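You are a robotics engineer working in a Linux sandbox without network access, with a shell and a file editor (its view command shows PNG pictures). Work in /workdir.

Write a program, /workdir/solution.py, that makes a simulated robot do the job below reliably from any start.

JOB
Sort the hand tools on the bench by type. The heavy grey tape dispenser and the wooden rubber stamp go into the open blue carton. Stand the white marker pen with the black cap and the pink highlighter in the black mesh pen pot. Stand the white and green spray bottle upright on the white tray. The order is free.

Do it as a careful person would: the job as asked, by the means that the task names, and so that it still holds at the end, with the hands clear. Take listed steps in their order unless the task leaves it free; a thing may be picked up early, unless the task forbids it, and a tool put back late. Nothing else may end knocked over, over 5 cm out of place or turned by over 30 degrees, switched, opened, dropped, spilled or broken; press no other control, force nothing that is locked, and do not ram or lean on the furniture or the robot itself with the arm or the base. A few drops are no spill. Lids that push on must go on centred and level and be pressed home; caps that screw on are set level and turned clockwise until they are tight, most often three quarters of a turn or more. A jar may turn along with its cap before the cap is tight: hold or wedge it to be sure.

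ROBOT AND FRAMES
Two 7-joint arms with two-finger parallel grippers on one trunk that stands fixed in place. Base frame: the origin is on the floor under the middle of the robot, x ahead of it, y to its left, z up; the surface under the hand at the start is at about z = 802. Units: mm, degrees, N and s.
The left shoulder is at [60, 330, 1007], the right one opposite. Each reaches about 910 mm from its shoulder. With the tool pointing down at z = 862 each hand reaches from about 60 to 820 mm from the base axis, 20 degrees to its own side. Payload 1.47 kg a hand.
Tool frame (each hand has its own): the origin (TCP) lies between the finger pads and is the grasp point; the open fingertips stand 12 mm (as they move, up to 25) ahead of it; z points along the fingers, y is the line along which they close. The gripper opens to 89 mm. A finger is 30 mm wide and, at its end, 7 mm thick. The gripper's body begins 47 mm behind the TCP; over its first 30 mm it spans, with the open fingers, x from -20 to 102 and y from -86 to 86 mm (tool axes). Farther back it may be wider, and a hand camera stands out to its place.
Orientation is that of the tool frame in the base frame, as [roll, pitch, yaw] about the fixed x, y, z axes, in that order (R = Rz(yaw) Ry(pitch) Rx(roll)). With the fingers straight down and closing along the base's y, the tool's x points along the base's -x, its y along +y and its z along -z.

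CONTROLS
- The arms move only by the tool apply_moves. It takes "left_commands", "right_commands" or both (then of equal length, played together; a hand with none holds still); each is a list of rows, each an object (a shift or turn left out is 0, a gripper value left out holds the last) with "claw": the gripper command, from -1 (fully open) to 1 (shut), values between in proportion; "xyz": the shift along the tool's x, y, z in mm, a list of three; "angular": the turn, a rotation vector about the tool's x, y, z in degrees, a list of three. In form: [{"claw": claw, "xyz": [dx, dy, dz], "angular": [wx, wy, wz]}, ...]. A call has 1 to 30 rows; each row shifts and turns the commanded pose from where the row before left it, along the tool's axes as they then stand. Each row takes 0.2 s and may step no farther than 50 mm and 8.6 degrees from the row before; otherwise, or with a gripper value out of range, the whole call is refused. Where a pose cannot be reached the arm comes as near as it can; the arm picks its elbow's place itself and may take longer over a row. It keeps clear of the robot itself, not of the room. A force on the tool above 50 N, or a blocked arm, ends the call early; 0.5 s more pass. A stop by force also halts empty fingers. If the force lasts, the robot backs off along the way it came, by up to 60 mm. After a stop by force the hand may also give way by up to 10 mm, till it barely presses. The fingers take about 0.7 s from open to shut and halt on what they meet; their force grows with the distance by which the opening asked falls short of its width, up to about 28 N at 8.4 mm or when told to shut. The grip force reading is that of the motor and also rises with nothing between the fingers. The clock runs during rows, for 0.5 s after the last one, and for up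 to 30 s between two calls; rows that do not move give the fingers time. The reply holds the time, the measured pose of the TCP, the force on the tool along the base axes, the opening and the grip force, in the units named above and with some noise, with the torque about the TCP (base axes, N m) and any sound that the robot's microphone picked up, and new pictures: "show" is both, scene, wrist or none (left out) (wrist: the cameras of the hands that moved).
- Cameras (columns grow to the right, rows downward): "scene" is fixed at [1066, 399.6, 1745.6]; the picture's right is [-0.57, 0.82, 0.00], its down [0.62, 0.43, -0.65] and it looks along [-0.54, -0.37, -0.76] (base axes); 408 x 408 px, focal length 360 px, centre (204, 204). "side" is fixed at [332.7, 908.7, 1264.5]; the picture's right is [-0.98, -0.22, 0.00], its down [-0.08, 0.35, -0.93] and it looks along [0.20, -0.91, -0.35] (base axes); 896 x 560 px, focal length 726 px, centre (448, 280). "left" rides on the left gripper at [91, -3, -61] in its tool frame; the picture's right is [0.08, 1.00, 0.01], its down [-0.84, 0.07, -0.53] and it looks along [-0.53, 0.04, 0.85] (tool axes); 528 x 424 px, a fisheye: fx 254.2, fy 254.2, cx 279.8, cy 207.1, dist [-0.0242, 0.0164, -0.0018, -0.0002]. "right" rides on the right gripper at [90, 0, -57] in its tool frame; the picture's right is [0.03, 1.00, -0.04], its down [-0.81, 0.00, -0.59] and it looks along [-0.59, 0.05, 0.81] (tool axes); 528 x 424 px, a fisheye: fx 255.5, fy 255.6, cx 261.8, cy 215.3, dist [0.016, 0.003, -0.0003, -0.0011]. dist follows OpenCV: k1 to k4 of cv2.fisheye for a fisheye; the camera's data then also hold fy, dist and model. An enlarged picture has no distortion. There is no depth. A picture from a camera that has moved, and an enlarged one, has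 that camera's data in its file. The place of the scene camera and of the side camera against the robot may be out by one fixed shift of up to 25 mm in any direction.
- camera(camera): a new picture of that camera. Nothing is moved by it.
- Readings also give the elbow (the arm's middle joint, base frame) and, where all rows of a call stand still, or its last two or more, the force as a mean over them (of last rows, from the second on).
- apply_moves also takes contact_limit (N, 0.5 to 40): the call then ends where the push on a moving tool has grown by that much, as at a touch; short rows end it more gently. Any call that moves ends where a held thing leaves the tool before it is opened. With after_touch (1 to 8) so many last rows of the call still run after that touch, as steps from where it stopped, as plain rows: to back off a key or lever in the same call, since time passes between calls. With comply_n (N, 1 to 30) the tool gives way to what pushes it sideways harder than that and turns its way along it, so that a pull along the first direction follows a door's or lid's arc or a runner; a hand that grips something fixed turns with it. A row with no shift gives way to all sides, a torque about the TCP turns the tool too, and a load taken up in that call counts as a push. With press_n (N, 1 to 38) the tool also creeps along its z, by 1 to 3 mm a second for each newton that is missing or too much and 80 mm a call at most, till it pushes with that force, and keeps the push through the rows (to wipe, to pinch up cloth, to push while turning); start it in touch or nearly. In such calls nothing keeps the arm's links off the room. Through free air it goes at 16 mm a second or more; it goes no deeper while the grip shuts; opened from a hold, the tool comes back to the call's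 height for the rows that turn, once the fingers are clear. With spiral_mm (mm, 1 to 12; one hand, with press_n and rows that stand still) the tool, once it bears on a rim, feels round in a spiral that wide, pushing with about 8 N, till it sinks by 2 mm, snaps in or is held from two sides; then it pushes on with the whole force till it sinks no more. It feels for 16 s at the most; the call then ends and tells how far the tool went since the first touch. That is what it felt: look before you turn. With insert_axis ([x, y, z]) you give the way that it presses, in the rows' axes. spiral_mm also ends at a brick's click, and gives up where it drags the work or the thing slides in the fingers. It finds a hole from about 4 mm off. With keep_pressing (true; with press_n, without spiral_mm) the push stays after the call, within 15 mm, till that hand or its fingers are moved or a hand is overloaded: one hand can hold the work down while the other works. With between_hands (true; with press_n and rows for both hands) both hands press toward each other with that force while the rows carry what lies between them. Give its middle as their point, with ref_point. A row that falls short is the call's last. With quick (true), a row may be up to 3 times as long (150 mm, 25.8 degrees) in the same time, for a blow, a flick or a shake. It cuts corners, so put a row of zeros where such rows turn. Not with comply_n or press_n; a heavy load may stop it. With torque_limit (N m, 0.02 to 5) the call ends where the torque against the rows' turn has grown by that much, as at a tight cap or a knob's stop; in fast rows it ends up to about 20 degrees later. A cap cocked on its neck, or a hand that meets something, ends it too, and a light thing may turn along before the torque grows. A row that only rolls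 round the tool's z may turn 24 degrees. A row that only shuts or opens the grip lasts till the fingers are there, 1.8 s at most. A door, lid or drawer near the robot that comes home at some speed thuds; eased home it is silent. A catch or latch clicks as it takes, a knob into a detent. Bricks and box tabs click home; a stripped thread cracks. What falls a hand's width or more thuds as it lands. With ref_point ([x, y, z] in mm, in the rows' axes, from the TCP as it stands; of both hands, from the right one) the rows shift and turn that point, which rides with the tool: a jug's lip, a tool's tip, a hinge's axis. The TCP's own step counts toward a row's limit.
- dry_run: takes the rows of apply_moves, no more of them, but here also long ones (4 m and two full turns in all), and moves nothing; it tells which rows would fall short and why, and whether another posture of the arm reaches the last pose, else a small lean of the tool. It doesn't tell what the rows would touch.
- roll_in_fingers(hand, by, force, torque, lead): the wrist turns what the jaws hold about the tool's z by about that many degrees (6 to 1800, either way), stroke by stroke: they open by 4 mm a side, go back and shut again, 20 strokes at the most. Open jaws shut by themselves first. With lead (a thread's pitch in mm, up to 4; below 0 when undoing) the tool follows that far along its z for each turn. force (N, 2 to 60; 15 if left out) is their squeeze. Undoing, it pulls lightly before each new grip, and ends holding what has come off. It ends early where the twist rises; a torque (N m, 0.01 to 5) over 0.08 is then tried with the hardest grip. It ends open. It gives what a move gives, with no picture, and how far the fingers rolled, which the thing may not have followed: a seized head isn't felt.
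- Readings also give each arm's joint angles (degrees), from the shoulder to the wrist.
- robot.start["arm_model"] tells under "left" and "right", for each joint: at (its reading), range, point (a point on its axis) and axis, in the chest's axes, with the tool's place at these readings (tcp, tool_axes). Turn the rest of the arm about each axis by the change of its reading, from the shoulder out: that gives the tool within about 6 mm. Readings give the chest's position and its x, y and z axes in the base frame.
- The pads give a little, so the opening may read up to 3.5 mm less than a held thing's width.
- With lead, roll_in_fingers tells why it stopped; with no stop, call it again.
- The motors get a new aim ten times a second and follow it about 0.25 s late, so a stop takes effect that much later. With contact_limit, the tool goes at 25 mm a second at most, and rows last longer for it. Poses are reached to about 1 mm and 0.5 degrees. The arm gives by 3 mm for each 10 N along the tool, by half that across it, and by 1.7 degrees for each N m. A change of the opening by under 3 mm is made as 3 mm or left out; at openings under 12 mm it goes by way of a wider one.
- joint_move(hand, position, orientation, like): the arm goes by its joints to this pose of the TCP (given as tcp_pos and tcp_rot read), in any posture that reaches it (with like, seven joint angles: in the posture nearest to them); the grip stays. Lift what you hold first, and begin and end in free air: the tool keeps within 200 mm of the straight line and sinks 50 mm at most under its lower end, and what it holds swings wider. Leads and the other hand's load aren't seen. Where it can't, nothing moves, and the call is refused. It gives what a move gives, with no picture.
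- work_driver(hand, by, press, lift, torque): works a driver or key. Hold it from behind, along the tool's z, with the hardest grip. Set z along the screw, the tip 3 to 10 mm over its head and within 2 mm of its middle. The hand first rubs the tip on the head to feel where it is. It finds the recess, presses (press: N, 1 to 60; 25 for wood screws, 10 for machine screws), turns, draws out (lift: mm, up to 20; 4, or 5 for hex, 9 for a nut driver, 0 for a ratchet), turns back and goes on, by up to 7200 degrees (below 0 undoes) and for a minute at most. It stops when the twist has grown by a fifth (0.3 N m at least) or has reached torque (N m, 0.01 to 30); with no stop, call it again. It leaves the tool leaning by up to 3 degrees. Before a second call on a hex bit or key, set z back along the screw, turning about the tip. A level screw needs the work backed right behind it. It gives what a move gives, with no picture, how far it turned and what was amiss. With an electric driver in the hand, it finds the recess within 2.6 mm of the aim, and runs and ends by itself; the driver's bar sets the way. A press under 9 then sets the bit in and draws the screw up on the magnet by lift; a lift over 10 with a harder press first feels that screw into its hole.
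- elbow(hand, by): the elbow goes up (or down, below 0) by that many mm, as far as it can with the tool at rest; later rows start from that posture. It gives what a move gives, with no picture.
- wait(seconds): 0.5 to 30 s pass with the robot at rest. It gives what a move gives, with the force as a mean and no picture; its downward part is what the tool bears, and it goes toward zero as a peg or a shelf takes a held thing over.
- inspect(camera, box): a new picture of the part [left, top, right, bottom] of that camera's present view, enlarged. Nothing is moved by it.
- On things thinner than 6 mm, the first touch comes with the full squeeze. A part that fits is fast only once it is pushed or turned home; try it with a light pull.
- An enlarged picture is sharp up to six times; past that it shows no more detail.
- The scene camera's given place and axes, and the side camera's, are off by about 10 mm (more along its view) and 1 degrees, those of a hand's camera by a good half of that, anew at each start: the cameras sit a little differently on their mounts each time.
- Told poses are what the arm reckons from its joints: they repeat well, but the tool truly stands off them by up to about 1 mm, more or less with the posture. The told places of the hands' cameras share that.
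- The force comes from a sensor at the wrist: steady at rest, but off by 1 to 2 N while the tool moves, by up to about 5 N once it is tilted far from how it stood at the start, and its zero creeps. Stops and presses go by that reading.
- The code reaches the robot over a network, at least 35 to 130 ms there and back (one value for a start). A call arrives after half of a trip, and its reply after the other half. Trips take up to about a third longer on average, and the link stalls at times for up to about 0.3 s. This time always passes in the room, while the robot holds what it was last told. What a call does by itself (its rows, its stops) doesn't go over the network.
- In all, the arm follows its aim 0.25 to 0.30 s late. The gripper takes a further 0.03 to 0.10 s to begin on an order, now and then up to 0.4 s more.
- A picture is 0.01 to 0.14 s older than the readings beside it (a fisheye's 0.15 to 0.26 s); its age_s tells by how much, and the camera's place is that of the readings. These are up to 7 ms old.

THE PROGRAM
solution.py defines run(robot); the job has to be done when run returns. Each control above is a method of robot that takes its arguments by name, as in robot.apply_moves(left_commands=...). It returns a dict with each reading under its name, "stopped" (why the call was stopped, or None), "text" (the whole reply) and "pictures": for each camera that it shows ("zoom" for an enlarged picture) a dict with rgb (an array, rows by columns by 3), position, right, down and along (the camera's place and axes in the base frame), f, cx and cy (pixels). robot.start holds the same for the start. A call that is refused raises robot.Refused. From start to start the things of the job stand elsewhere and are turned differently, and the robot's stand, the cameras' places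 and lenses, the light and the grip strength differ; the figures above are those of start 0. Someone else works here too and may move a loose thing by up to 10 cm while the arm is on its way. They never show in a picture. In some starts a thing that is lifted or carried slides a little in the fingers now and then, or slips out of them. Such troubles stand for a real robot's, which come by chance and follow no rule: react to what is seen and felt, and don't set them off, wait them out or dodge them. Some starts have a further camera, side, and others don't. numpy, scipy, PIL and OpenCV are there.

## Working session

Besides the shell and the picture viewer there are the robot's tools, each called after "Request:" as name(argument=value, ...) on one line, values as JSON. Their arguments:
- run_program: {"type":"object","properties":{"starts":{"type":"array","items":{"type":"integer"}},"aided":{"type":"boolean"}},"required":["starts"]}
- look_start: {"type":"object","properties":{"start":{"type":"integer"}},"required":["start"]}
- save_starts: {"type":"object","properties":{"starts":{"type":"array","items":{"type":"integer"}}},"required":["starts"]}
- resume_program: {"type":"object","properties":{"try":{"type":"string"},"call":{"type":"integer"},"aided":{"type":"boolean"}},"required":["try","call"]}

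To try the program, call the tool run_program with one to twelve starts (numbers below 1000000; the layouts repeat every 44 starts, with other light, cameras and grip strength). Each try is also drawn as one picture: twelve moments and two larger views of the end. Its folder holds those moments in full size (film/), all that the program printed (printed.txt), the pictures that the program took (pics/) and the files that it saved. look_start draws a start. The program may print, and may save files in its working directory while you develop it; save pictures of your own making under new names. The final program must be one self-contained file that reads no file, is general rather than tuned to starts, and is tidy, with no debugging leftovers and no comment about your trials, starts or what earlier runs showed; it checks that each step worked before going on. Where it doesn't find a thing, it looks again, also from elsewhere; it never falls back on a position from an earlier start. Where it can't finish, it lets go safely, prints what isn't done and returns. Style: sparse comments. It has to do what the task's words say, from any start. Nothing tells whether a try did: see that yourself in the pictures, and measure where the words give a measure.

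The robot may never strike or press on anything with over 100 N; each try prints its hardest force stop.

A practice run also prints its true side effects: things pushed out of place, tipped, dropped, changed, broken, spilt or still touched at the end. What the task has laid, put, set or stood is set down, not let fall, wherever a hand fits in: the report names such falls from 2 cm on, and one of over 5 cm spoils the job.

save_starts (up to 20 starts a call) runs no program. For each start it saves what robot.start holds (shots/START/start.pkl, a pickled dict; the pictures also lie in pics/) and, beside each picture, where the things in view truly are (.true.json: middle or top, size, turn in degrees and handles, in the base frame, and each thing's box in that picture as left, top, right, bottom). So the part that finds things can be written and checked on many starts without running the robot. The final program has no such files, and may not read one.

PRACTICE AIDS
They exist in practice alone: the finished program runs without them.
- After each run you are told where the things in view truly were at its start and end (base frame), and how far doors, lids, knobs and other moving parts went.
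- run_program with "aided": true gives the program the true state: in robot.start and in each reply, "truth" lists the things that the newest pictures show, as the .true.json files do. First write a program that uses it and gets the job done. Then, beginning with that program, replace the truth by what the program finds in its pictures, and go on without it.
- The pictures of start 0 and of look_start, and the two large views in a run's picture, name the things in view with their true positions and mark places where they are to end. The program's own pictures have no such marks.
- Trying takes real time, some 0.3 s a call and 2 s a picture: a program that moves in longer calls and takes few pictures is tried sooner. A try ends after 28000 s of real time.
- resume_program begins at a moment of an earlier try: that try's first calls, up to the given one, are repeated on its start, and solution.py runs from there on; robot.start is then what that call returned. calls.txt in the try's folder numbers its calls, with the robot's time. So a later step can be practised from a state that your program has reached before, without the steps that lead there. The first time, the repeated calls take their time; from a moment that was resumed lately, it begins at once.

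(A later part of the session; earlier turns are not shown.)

Request:
run_program(starts=[8,14,15,17,18,19,20,21], aided=true)

```text
start 8: the program ran to its end; ended at 696 s after 421 calls; force stops 0; side effects: spray tipped; tape was dropped, not set down; spray was dropped, not set down; spray bottle was let fall 34 cm into its place; picture: runs/013_start8/film.png
truly, at the start (base frame, mm): tape dispenser middle [535.0, 563.0, 843.0], turned 86.0 degrees; display carton middle [718.0, 385.0, 862.0], turned -105.0 degrees; rubber stamp middle [576.0, 216.0, 846.0], turned 29.0 degrees; spray bottle middle [450.0, -133.0, 942.0], turned -27.0 degrees; weighing tray top [760.0, -92.0, 810.0], turned 170.0 degrees; marker pen middle [421.0, 81.0, 816.0], turned -21.0 degrees; pen pot middle [772.0, 195.0, 856.0], turned 13.0 degrees; highlighter middle [539.0, 105.0, 815.0], turned 69.0 degrees; spray bottle trigger middle [417.0, -117.0, 1032.0], turned to -0.0 degrees (shut 0.0, open 20.0)
truly, at the end (base frame, mm): tape dispenser middle [638.0, 408.0, 890.0], turned 37.0 degrees; display carton middle [723.0, 405.0, 862.0], turned -104.0 degrees; rubber stamp middle [765.0, 382.0, 850.0], turned 60.0 degrees; spray bottle middle [623.0, 256.0, 834.0], turned -102.0 degrees; weighing tray top [760.0, -93.0, 810.0], turned 169.0 degrees; marker pen middle [610.0, 400.0, 201.0], turned 48.0 degrees; pen pot middle [783.0, 190.0, 856.0], turned 15.0 degrees; highlighter middle [921.0, 37.0, 815.0], turned -68.0 degrees
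truly, parts that move: spray bottle trigger turns from 0 (shut) to 20 (open) degrees: -0 at the start, -0 to -0 on the way, -0 at the end; bench basket front left wheel turns from 0 (shut) to 360 (open) degrees: 0 at the start, 0 to 0 on the way, 0 at the end; white ruled notebook cover turns from 0 (shut) to 180 (open) degrees: -0 at the start, -0 to -0 on the way, -0 at the end; bench basket pull handle turns from 0 (shut) to 140 (open) degrees: -0 at the start, -0 to -0 on the way, -0 at the end; bench basket front handle turns from 0 (shut) to 92 (open) degrees: -0 at the start, -0 to -0 on the way, -0 at the end; bench basket front right wheel turns from 0 (shut) to 360 (open) degrees: 0 at the start, 0 to 0 on the way, 0 at the end; white grid notebook cover turns from 0 (shut) to 180 (open) degrees: -0 at the start, -0 to -0 on the way, -0 at the end; scanner power switch turns from -9 (shut) to 9 (open) degrees: 9 at the start, 9 to 9 on the way, 9 at the end
Setback: the highlighter slipped out of the fingers
Setback: the tape dispenser slipped out of the fingers
Setback: the rubber stamp slipped out of the fingers
Trying again: drop did not happen
Setback: the spray bottle slipped out of the fingers
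Setback: the right hand did not get there (stopped in row 5 (right hand): the force on the tool changed by as much as was asked; the commanded pose now lies on the row's line, as far along as the tool got)
Setback: the left hand did not get there (stopped in row 7 (left hand): the force on the tool changed by as much as was asked; the commanded pose now lies on the row's line, as far along as the tool got)
Setback: the marker pen is not to be seen
Setback: no way to take what is left
Setback: no way to take what is left
Setback: no way to take what is left
Setback: no way to take what is left
Setback: no way to take what is left
Setback: no way to take what is left
Not done: the spray bottle was not seen in its place (tray).
Not done: the highlighter was not seen in its place (pen pot).
Not done: the marker pen was not seen in its place (pen pot).

start 14: the program ran to its end; ended at 500 s after 333 calls; force stops 0; side effects: spray bottle was let fall 3 cm into its place; picture: runs/013_start14/film.png
truly, at the start (base frame, mm): tape dispenser middle [598.0, 337.0, 831.0], turned 168.0 degrees; display carton middle [821.0, 179.0, 850.0], turned -10.0 degrees; rubber stamp middle [535.0, 19.0, 834.0], turned -62.0 degrees; spray bottle middle [456.0, -530.0, 930.0], turned 71.0 degrees; weighing tray top [828.0, -332.0, 798.0], turned 81.0 degrees; marker pen middle [447.0, -201.0, 804.0], turned 129.0 degrees; pen pot middle [830.0, -79.0, 844.0], turned 137.0 degrees; highlighter middle [596.0, -81.0, 804.0], turned -21.0 degrees; bench basket pull handle middle [769.0, 612.0, 1021.0], turned to -0.0 degrees (shut 0.0, open 140.0); spray bottle trigger middle [444.0, -565.0, 1020.0], turned to -0.0 degrees (shut 0.0, open 20.0)
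truly, at the end (base frame, mm): tape dispenser middle [810.0, 120.0, 835.0], turned 170.0 degrees; display carton middle [820.0, 180.0, 850.0], turned -11.0 degrees; rubber stamp middle [793.0, 204.0, 815.0], turned -107.0 degrees; spray bottle middle [769.0, -362.0, 934.0], turned 16.0 degrees; weighing tray top [828.0, -332.0, 798.0], turned 81.0 degrees; marker pen middle [819.0, -99.0, 867.0], turned -85.0 degrees; pen pot middle [831.0, -79.0, 844.0], turned 137.0 degrees; highlighter middle [843.0, -82.0, 858.0], turned -19.0 degrees
truly, parts that move: bench basket pull handle turns from 0 (shut) to 140 (open) degrees: -0 at the start, -0 to -0 on the way, -0 at the end; spray bottle trigger turns from 0 (shut) to 20 (open) degrees: -0 at the start, -0 to -0 on the way, -0 at the end; scanner power switch turns from -9 (shut) to 9 (open) degrees: 9 at the start, 9 to 9 on the way, 9 at the end; white ruled notebook cover turns from 0 (shut) to 180 (open) degrees: -0 at the start, -0 to -0 on the way, -0 at the end; blue grid notebook cover turns from 0 (shut) to 180 (open) degrees: -0 at the start, -0 to -0 on the way, -0 at the end; printer power switch slides from 0 (shut) to 16 (open) mm: 0 at the start, 0 to 0 on the way, 0 at the end; print key slides from 0 (shut) to 3 (open) mm: -0 at the start, -0 to -0 on the way, -0 at the end; green plain notebook cover turns from 0 (shut) to 180 (open) degrees: -0 at the start, -0 to -0 on the way, -0 at the end
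Setback: the highlighter slipped out of the fingers
Setback: the spray bottle slipped out of the fingers
Setback: the marker pen slipped out of the fingers
Setback: the tape dispenser slipped out of the fingers
Setback: the rubber stamp slipped out of the fingers
Trying again: the tape dispenser did not come to rest where it should

start 15: the program ran to its end; ended at 567 s after 413 calls; force stops 0; side effects: tape was dropped, not set down; picture: runs/013_start15/film.png
truly, at the start (base frame, mm): tape dispenser middle [440.0, 449.0, 830.0], turned -39.0 degrees; display carton middle [754.0, 289.0, 849.0], turned -125.0 degrees; rubber stamp middle [395.0, 133.0, 833.0], turned -111.0 degrees; spray bottle middle [428.0, -362.0, 929.0], turned 72.0 degrees; weighing tray top [710.0, -221.0, 797.0], turned -165.0 degrees; marker pen middle [570.0, 52.0, 803.0], turned -102.0 degrees; pen pot middle [679.0, 82.0, 843.0], turned -168.0 degrees; highlighter middle [463.0, 24.0, 802.0], turned -105.0 degrees; spray bottle trigger middle [417.0, -397.0, 1019.0], turned to -0.0 degrees (shut 0.0, open 20.0)
truly, at the end (base frame, mm): tape dispenser middle [668.0, 438.0, 823.0], turned 22.0 degrees; display carton middle [803.0, 283.0, 849.0], turned -137.0 degrees; rubber stamp middle [813.0, 274.0, 837.0], turned -91.0 degrees; spray bottle middle [686.0, -211.0, 933.0], turned 136.0 degrees; weighing tray top [715.0, -219.0, 797.0], turned -164.0 degrees; marker pen middle [701.0, 89.0, 865.0], turned -47.0 degrees; pen pot middle [680.0, 81.0, 843.0], turned -168.0 degrees; highlighter middle [689.0, 74.0, 856.0], turned -31.0 degrees
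truly, parts that move: spray bottle trigger turns from 0 (shut) to 20 (open) degrees: -0 at the start, -0 to -0 on the way, -0 at the end; bench basket pull handle turns from 0 (shut) to 140 (open) degrees: -0 at the start, -0 to -0 on the way, -0 at the end; bench basket front left wheel turns from 0 (shut) to 360 (open) degrees: 0 at the start, 0 to 6.9 on the way, 6.9 at the end; bench basket front handle turns from 0 (shut) to 92 (open) degrees: -0 at the start, -0 to -0 on the way, -0 at the end; white ruled notebook cover turns from 0 (shut) to 180 (open) degrees: -0 at the start, -0 to -0 on the way, -0 at the end; scanner power switch turns from -9 (shut) to 9 (open) degrees: 9 at the start, 9 to 9 on the way, 9 at the end; blue grid notebook cover turns from 0 (shut) to 180 (open) degrees: -0 at the start, -0 to -0 on the way, -0 at the end
Setback: the tape dispenser slipped out of the fingers
Setback: the highlighter slipped out of the fingers
Setback: the marker pen slipped out of the fingers
Setback: the spray bottle slipped out of the fingers
Setback: the rubber stamp slipped out of the fingers
Setback: no way to take what is left
Setback: no way to take what is left
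Setback: no way to take what is left
Setback: no way to take what is left
Setback: no way to take what is left
Setback: no way to take what is left
Not done: the tape dispenser was not seen in its place (carton).

start 17: the program ran to its end; ended at 707 s after 412 calls; force stops 0; side effects: stamp was dropped, not set down; picture: runs/013_start17/film.png
truly, at the start (base frame, mm): tape dispenser middle [562.0, 476.0, 845.0], turned 166.0 degrees; display carton middle [764.0, 298.0, 864.0], turned -90.0 degrees; rubber stamp middle [535.0, 19.0, 848.0], turned 21.0 degrees; spray bottle middle [571.0, -193.0, 944.0], turned -18.0 degrees; weighing tray top [832.0, -123.0, 812.0], turned -87.0 degrees; marker pen middle [600.0, -82.0, 818.0], turned -3.0 degrees; pen pot middle [681.0, 124.0, 858.0], turned 46.0 degrees; highlighter middle [423.0, 1.0, 817.0], turned 95.0 degrees; spray bottle trigger middle [536.0, -182.0, 1034.0], turned to -0.0 degrees (shut 0.0, open 20.0)
truly, at the end (base frame, mm): tape dispenser middle [735.0, 299.0, 849.0], turned -135.0 degrees; display carton middle [764.0, 298.0, 864.0], turned -90.0 degrees; rubber stamp middle [789.0, 228.0, 852.0], turned 7.0 degrees; spray bottle middle [826.0, -125.0, 948.0], turned 18.0 degrees; weighing tray top [840.0, -122.0, 812.0], turned -86.0 degrees; marker pen middle [681.0, 146.0, 881.0], turned -50.0 degrees; pen pot middle [682.0, 124.0, 858.0], turned 46.0 degrees; highlighter middle [694.0, 122.0, 872.0], turned 164.0 degrees
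truly, parts that move: spray bottle trigger turns from 0 (shut) to 20 (open) degrees: -0 at the start, -0 to -0 on the way, -0 at the end; scanner power switch turns from -9 (shut) to 9 (open) degrees: 9 at the start, 9 to 9 on the way, 9 at the end; white ruled notebook cover turns from 0 (shut) to 180 (open) degrees: -0 at the start, -0 to -0 on the way, -0 at the end; blue grid notebook cover turns from 0 (shut) to 180 (open) degrees: -0 at the start, -0 to -0 on the way, -0 at the end; bench basket front left wheel turns from 0 (shut) to 360 (open) degrees: 0 at the start, 0 to 0 on the way, 0 at the end; bench basket pull handle turns from 0 (shut) to 140 (open) degrees: -0 at the start, -0 to -0 on the way, -0 at the end; bench basket front handle turns from 0 (shut) to 92 (open) degrees: -0 at the start, -0 to -0 on the way, -0 at the end; bench basket front right wheel turns from 0 (shut) to 360 (open) degrees: 0 at the start, 0 to 0 on the way, 0 at the end
Setback: the highlighter slipped out of the fingers
Trying again: drop did not happen
Setback: the highlighter slipped out of the fingers
Setback: the marker pen slipped out of the fingers
Setback: the marker pen slipped out of the fingers
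Trying again: no way to put the tape dispenser down
Setback: the tape dispenser slipped out of the fingers
Setback: the rubber stamp slipped out of the fingers

start 18: the program ran to its end; ended at 591 s after 384 calls; force stops 0; side effects: tape was dropped, not set down; picture: runs/013_start18/film.png
truly, at the start (base frame, mm): tape dispenser middle [464.0, 345.0, 826.0], turned 73.0 degrees; display carton middle [690.0, 157.0, 845.0], turned -3.0 degrees; rubber stamp middle [475.0, -67.0, 829.0], turned -147.0 degrees; spray bottle middle [534.0, -481.0, 925.0], turned 155.0 degrees; weighing tray top [823.0, -353.0, 793.0], turned 13.0 degrees; marker pen middle [407.0, -214.0, 799.0], turned -123.0 degrees; pen pot middle [704.0, -57.0, 839.0], turned 105.0 degrees; highlighter middle [553.0, -184.0, 799.0], turned -109.0 degrees; spray bottle trigger middle [567.0, -497.0, 1016.0], turned to -0.0 degrees (shut 0.0, open 20.0)
truly, at the end (base frame, mm): tape dispenser middle [689.0, 219.0, 830.0], turned 25.0 degrees; display carton middle [691.0, 156.0, 845.0], turned -3.0 degrees; rubber stamp middle [750.0, 140.0, 833.0], turned -63.0 degrees; spray bottle middle [825.0, -352.0, 929.0], turned 147.0 degrees; weighing tray top [824.0, -353.0, 793.0], turned 13.0 degrees; marker pen middle [716.0, -75.0, 862.0], turned 115.0 degrees; pen pot middle [705.0, -56.0, 839.0], turned 105.0 degrees; highlighter middle [714.0, -50.0, 853.0], turned -149.0 degrees
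truly, parts that move: spray bottle trigger turns from 0 (shut) to 20 (open) degrees: -0 at the start, -0 to -0 on the way, -0 at the end; bench basket front left wheel turns from 0 (shut) to 360 (open) degrees: 0 at the start, 0 to 0 on the way, 0 at the end; bench basket pull handle turns from 0 (shut) to 140 (open) degrees: -0 at the start, -0 to -0 on the way, -0 at the end; bench basket front handle turns from 0 (shut) to 92 (open) degrees: -0 at the start, -0 to -0 on the way, -0 at the end; scanner power switch turns from -9 (shut) to 9 (open) degrees: 9 at the start, 9 to 9 on the way, 9 at the end; white ruled notebook cover turns from 0 (shut) to 180 (open) degrees: -0 at the start, -0 to -0 on the way, -0 at the end; printer power switch slides from 0 (shut) to 16 (open) mm: 0 at the start, 0 to 0 on the way, 0 at the end; label printer lid turns from 0 (shut) to 105 (open) degrees: -0 at the start, -0 to -0 on the way, -0 at the end
Setback: the highlighter slipped out of the fingers
Setback: the tape dispenser slipped out of the fingers
Setback: the rubber stamp slipped out of the fingers
Trying again: drop did not happen
Trying again: no way to put the spray bottle down
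Trying again: no way to put the spray bottle down
Trying again: no way to put the spray bottle down
Trying again: no way to put the spray bottle down
Setback: no place to put the spray bottle
Setback: it found no way there; nothing moved
Setback: the marker pen slipped out of the fingers

start 19: the program ran to its end; ended at 843 s after 526 calls; force stops 0; side effects: ink pad was pushed out of place; stamp was dropped, not set down; spray was dropped, not set down; tape was dropped, not set down; highlighter was dropped, not set down; picture: runs/013_start19/film.png
truly, at the start (base frame, mm): tape dispenser middle [587.0, 546.0, 836.0], turned 137.0 degrees; display carton middle [711.0, 313.0, 855.0], turned 103.0 degrees; rubber stamp middle [414.0, 253.0, 839.0], turned 57.0 degrees; spray bottle middle [531.0, -252.0, 935.0], turned -83.0 degrees; weighing tray top [852.0, -187.0, 803.0], turned 179.0 degrees; marker pen middle [523.0, 94.0, 809.0], turned 171.0 degrees; pen pot middle [716.0, 65.0, 849.0], turned 165.0 degrees; highlighter middle [584.0, -3.0, 809.0], turned -177.0 degrees; spray bottle trigger middle [527.0, -215.0, 1025.0], turned to -0.0 degrees (shut 0.0, open 20.0)
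truly, at the end (base frame, mm): tape dispenser middle [737.0, 334.0, 840.0], turned 148.0 degrees; display carton middle [711.0, 313.0, 855.0], turned 104.0 degrees; rubber stamp middle [652.0, 297.0, 820.0], turned 101.0 degrees; spray bottle middle [862.0, -183.0, 939.0], turned 147.0 degrees; weighing tray top [899.0, -188.0, 803.0], turned -176.0 degrees; marker pen middle [727.0, 95.0, 871.0], turned 1.0 degrees; pen pot middle [719.0, 76.0, 849.0], turned 162.0 degrees; highlighter middle [731.0, 78.0, 863.0], turned 8.0 degrees
truly, parts that move: spray bottle trigger turns from 0 (shut) to 20 (open) degrees: -0 at the start, -0 to -0 on the way, -0 at the end; scanner power switch turns from -9 (shut) to 9 (open) degrees: 9 at the start, 9 to 9 on the way, 9 at the end; white ruled notebook cover turns from 0 (shut) to 180 (open) degrees: -0 at the start, -0 to -0 on the way, -0 at the end; blue grid notebook cover turns from 0 (shut) to 180 (open) degrees: -0 at the start, -0 to -0 on the way, -0 at the end; bench basket pull handle turns from 0 (shut) to 140 (open) degrees: -0 at the start, -0 to -0 on the way, -0 at the end; bench basket front handle turns from 0 (shut) to 92 (open) degrees: -0 at the start, -0 to -0 on the way, -0 at the end; bench basket front left wheel turns from 0 (shut) to 360 (open) degrees: 0 at the start, 0 to 0 on the way, 0 at the end; white grid notebook cover turns from 0 (shut) to 180 (open) degrees: -0 at the start, -0 to -0 on the way, -0 at the end
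Setback: the highlighter slipped out of the fingers
Setback: the spray bottle slipped out of the fingers
Setback: the marker pen slipped out of the fingers
Setback: the marker pen slipped out of the fingers
Setback: the tape dispenser slipped out of the fingers
Setback: the tape dispenser slipped out of the fingers
Setback: the rubber stamp slipped out of the fingers

start 20: the program ran to its end; ended at 761 s after 527 calls; force stops 0; side effects: none; picture: runs/013_start20/film.png
truly, at the start (base frame, mm): tape dispenser middle [417.0, 363.0, 837.0], turned 101.0 degrees; display carton middle [752.0, 171.0, 856.0], turned -89.0 degrees; rubber stamp middle [446.0, 232.0, 840.0], turned -4.0 degrees; spray bottle middle [408.0, -244.0, 936.0], turned 119.0 degrees; weighing tray top [682.0, -313.0, 804.0], turned 75.0 degrees; marker pen middle [424.0, -19.0, 810.0], turned 18.0 degrees; pen pot middle [645.0, -60.0, 850.0], turned -43.0 degrees; highlighter middle [522.0, -171.0, 810.0], turned 92.0 degrees; spray bottle trigger middle [426.0, -276.0, 1026.0], turned to -0.0 degrees (shut 0.0, open 20.0)
truly, at the end (base frame, mm): tape dispenser middle [650.0, 240.0, 947.0], turned 38.0 degrees; display carton middle [752.0, 172.0, 856.0], turned -89.0 degrees; rubber stamp middle [694.0, 124.0, 844.0], turned 4.0 degrees; spray bottle middle [666.0, -313.0, 940.0], turned -151.0 degrees; weighing tray top [682.0, -313.0, 804.0], turned 75.0 degrees; marker pen middle [643.0, -86.0, 873.0], turned 64.0 degrees; pen pot middle [645.0, -62.0, 850.0], turned -43.0 degrees; highlighter middle [656.0, -66.0, 864.0], turned -23.0 degrees
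truly, parts that move: spray bottle trigger turns from 0 (shut) to 20 (open) degrees: -0 at the start, -0 to -0 on the way, -0 at the end; bench basket pull handle turns from 0 (shut) to 140 (open) degrees: -0 at the start, -0 to -0 on the way, -0 at the end; white ruled notebook cover turns from 0 (shut) to 180 (open) degrees: -0 at the start, -0 to -0 on the way, -0 at the end; scanner power switch turns from -9 (shut) to 9 (open) degrees: 9 at the start, 9 to 9 on the way, 9 at the end; bench basket front left wheel turns from 0 (shut) to 360 (open) degrees: 0 at the start, 0 to 0 on the way, 0 at the end; bench basket front handle turns from 0 (shut) to 92 (open) degrees: -0 at the start, -0 to -0 on the way, -0 at the end; blue grid notebook cover turns from 0 (shut) to 180 (open) degrees: -0 at the start, -0 to -0 on the way, -0 at the end
Setback: the highlighter slipped out of the fingers
Setback: the marker pen slipped out of the fingers
Setback: the tape dispenser slipped out of the fingers
The tape dispenser was not found.
The tape dispenser was not found.
Setback: the rubber stamp slipped out of the fingers
Setback: the spray bottle slipped out of the fingers
Trying again: the marker pen did not come to rest where it should
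Not done: the tape dispenser was not seen in its place (carton).

start 21: the program ran to its end; ended at 763 s after 517 calls; force stops 0; side effects: none; picture: runs/013_start21/film.png
truly, at the start (base frame, mm): tape dispenser middle [577.0, 50.0, 835.0], turned -167.0 degrees; display carton middle [682.0, 304.0, 854.0], turned 81.0 degrees; rubber stamp middle [367.0, -9.0, 838.0], turned 134.0 degrees; spray bottle middle [445.0, -398.0, 933.0], turned 108.0 degrees; weighing tray top [845.0, -239.0, 802.0], turned 96.0 degrees; marker pen middle [501.0, -94.0, 808.0], turned 67.0 degrees; pen pot middle [762.0, 28.0, 848.0], turned -173.0 degrees; highlighter middle [522.0, -207.0, 807.0], turned -18.0 degrees; spray bottle trigger middle [457.0, -433.0, 1024.0], turned to -0.0 degrees (shut 0.0, open 20.0)
truly, at the end (base frame, mm): tape dispenser middle [654.0, 310.0, 839.0], turned 156.0 degrees; display carton middle [683.0, 304.0, 854.0], turned 81.0 degrees; rubber stamp middle [765.0, 336.0, 818.0], turned -55.0 degrees; spray bottle middle [847.0, -230.0, 937.0], turned 155.0 degrees; weighing tray top [845.0, -239.0, 802.0], turned 96.0 degrees; marker pen middle [764.0, 28.0, 870.0], turned 152.0 degrees; pen pot middle [764.0, 29.0, 848.0], turned -172.0 degrees; highlighter middle [766.0, 4.0, 864.0], turned 97.0 degrees
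truly, parts that move: spray bottle trigger turns from 0 (shut) to 20 (open) degrees: -0 at the start, -0 to -0 on the way, -0 at the end; bench basket pull handle turns from 0 (shut) to 140 (open) degrees: -0 at the start, -0 to -0 on the way, -0 at the end; bench basket front left wheel turns from 0 (shut) to 360 (open) degrees: 0 at the start, 0 to 0 on the way, 0 at the end; scanner power switch turns from -9 (shut) to 9 (open) degrees: 9 at the start, 9 to 9 on the way, 9 at the end; white ruled notebook cover turns from 0 (shut) to 180 (open) degrees: -0 at the start, -0 to -0 on the way, -0 at the end; bench basket front handle turns from 0 (shut) to 92 (open) degrees: -0 at the start, -0 to -0 on the way, -0 at the end; blue grid notebook cover turns from 0 (shut) to 180 (open) degrees: -0 at the start, -0 to -0 on the way, -0 at the end; green plain notebook cover turns from 0 (shut) to 180 (open) degrees: -0 at the start, -0 to -0 on the way, -0 at the end
Setback: the tape dispenser slipped out of the fingers
Setback: the highlighter slipped out of the fingers
Setback: the rubber stamp slipped out of the fingers
Setback: the spray bottle slipped out of the fingers
Setback: the marker pen slipped out of the fingers
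Setback: the marker pen slipped out of the fingers
```

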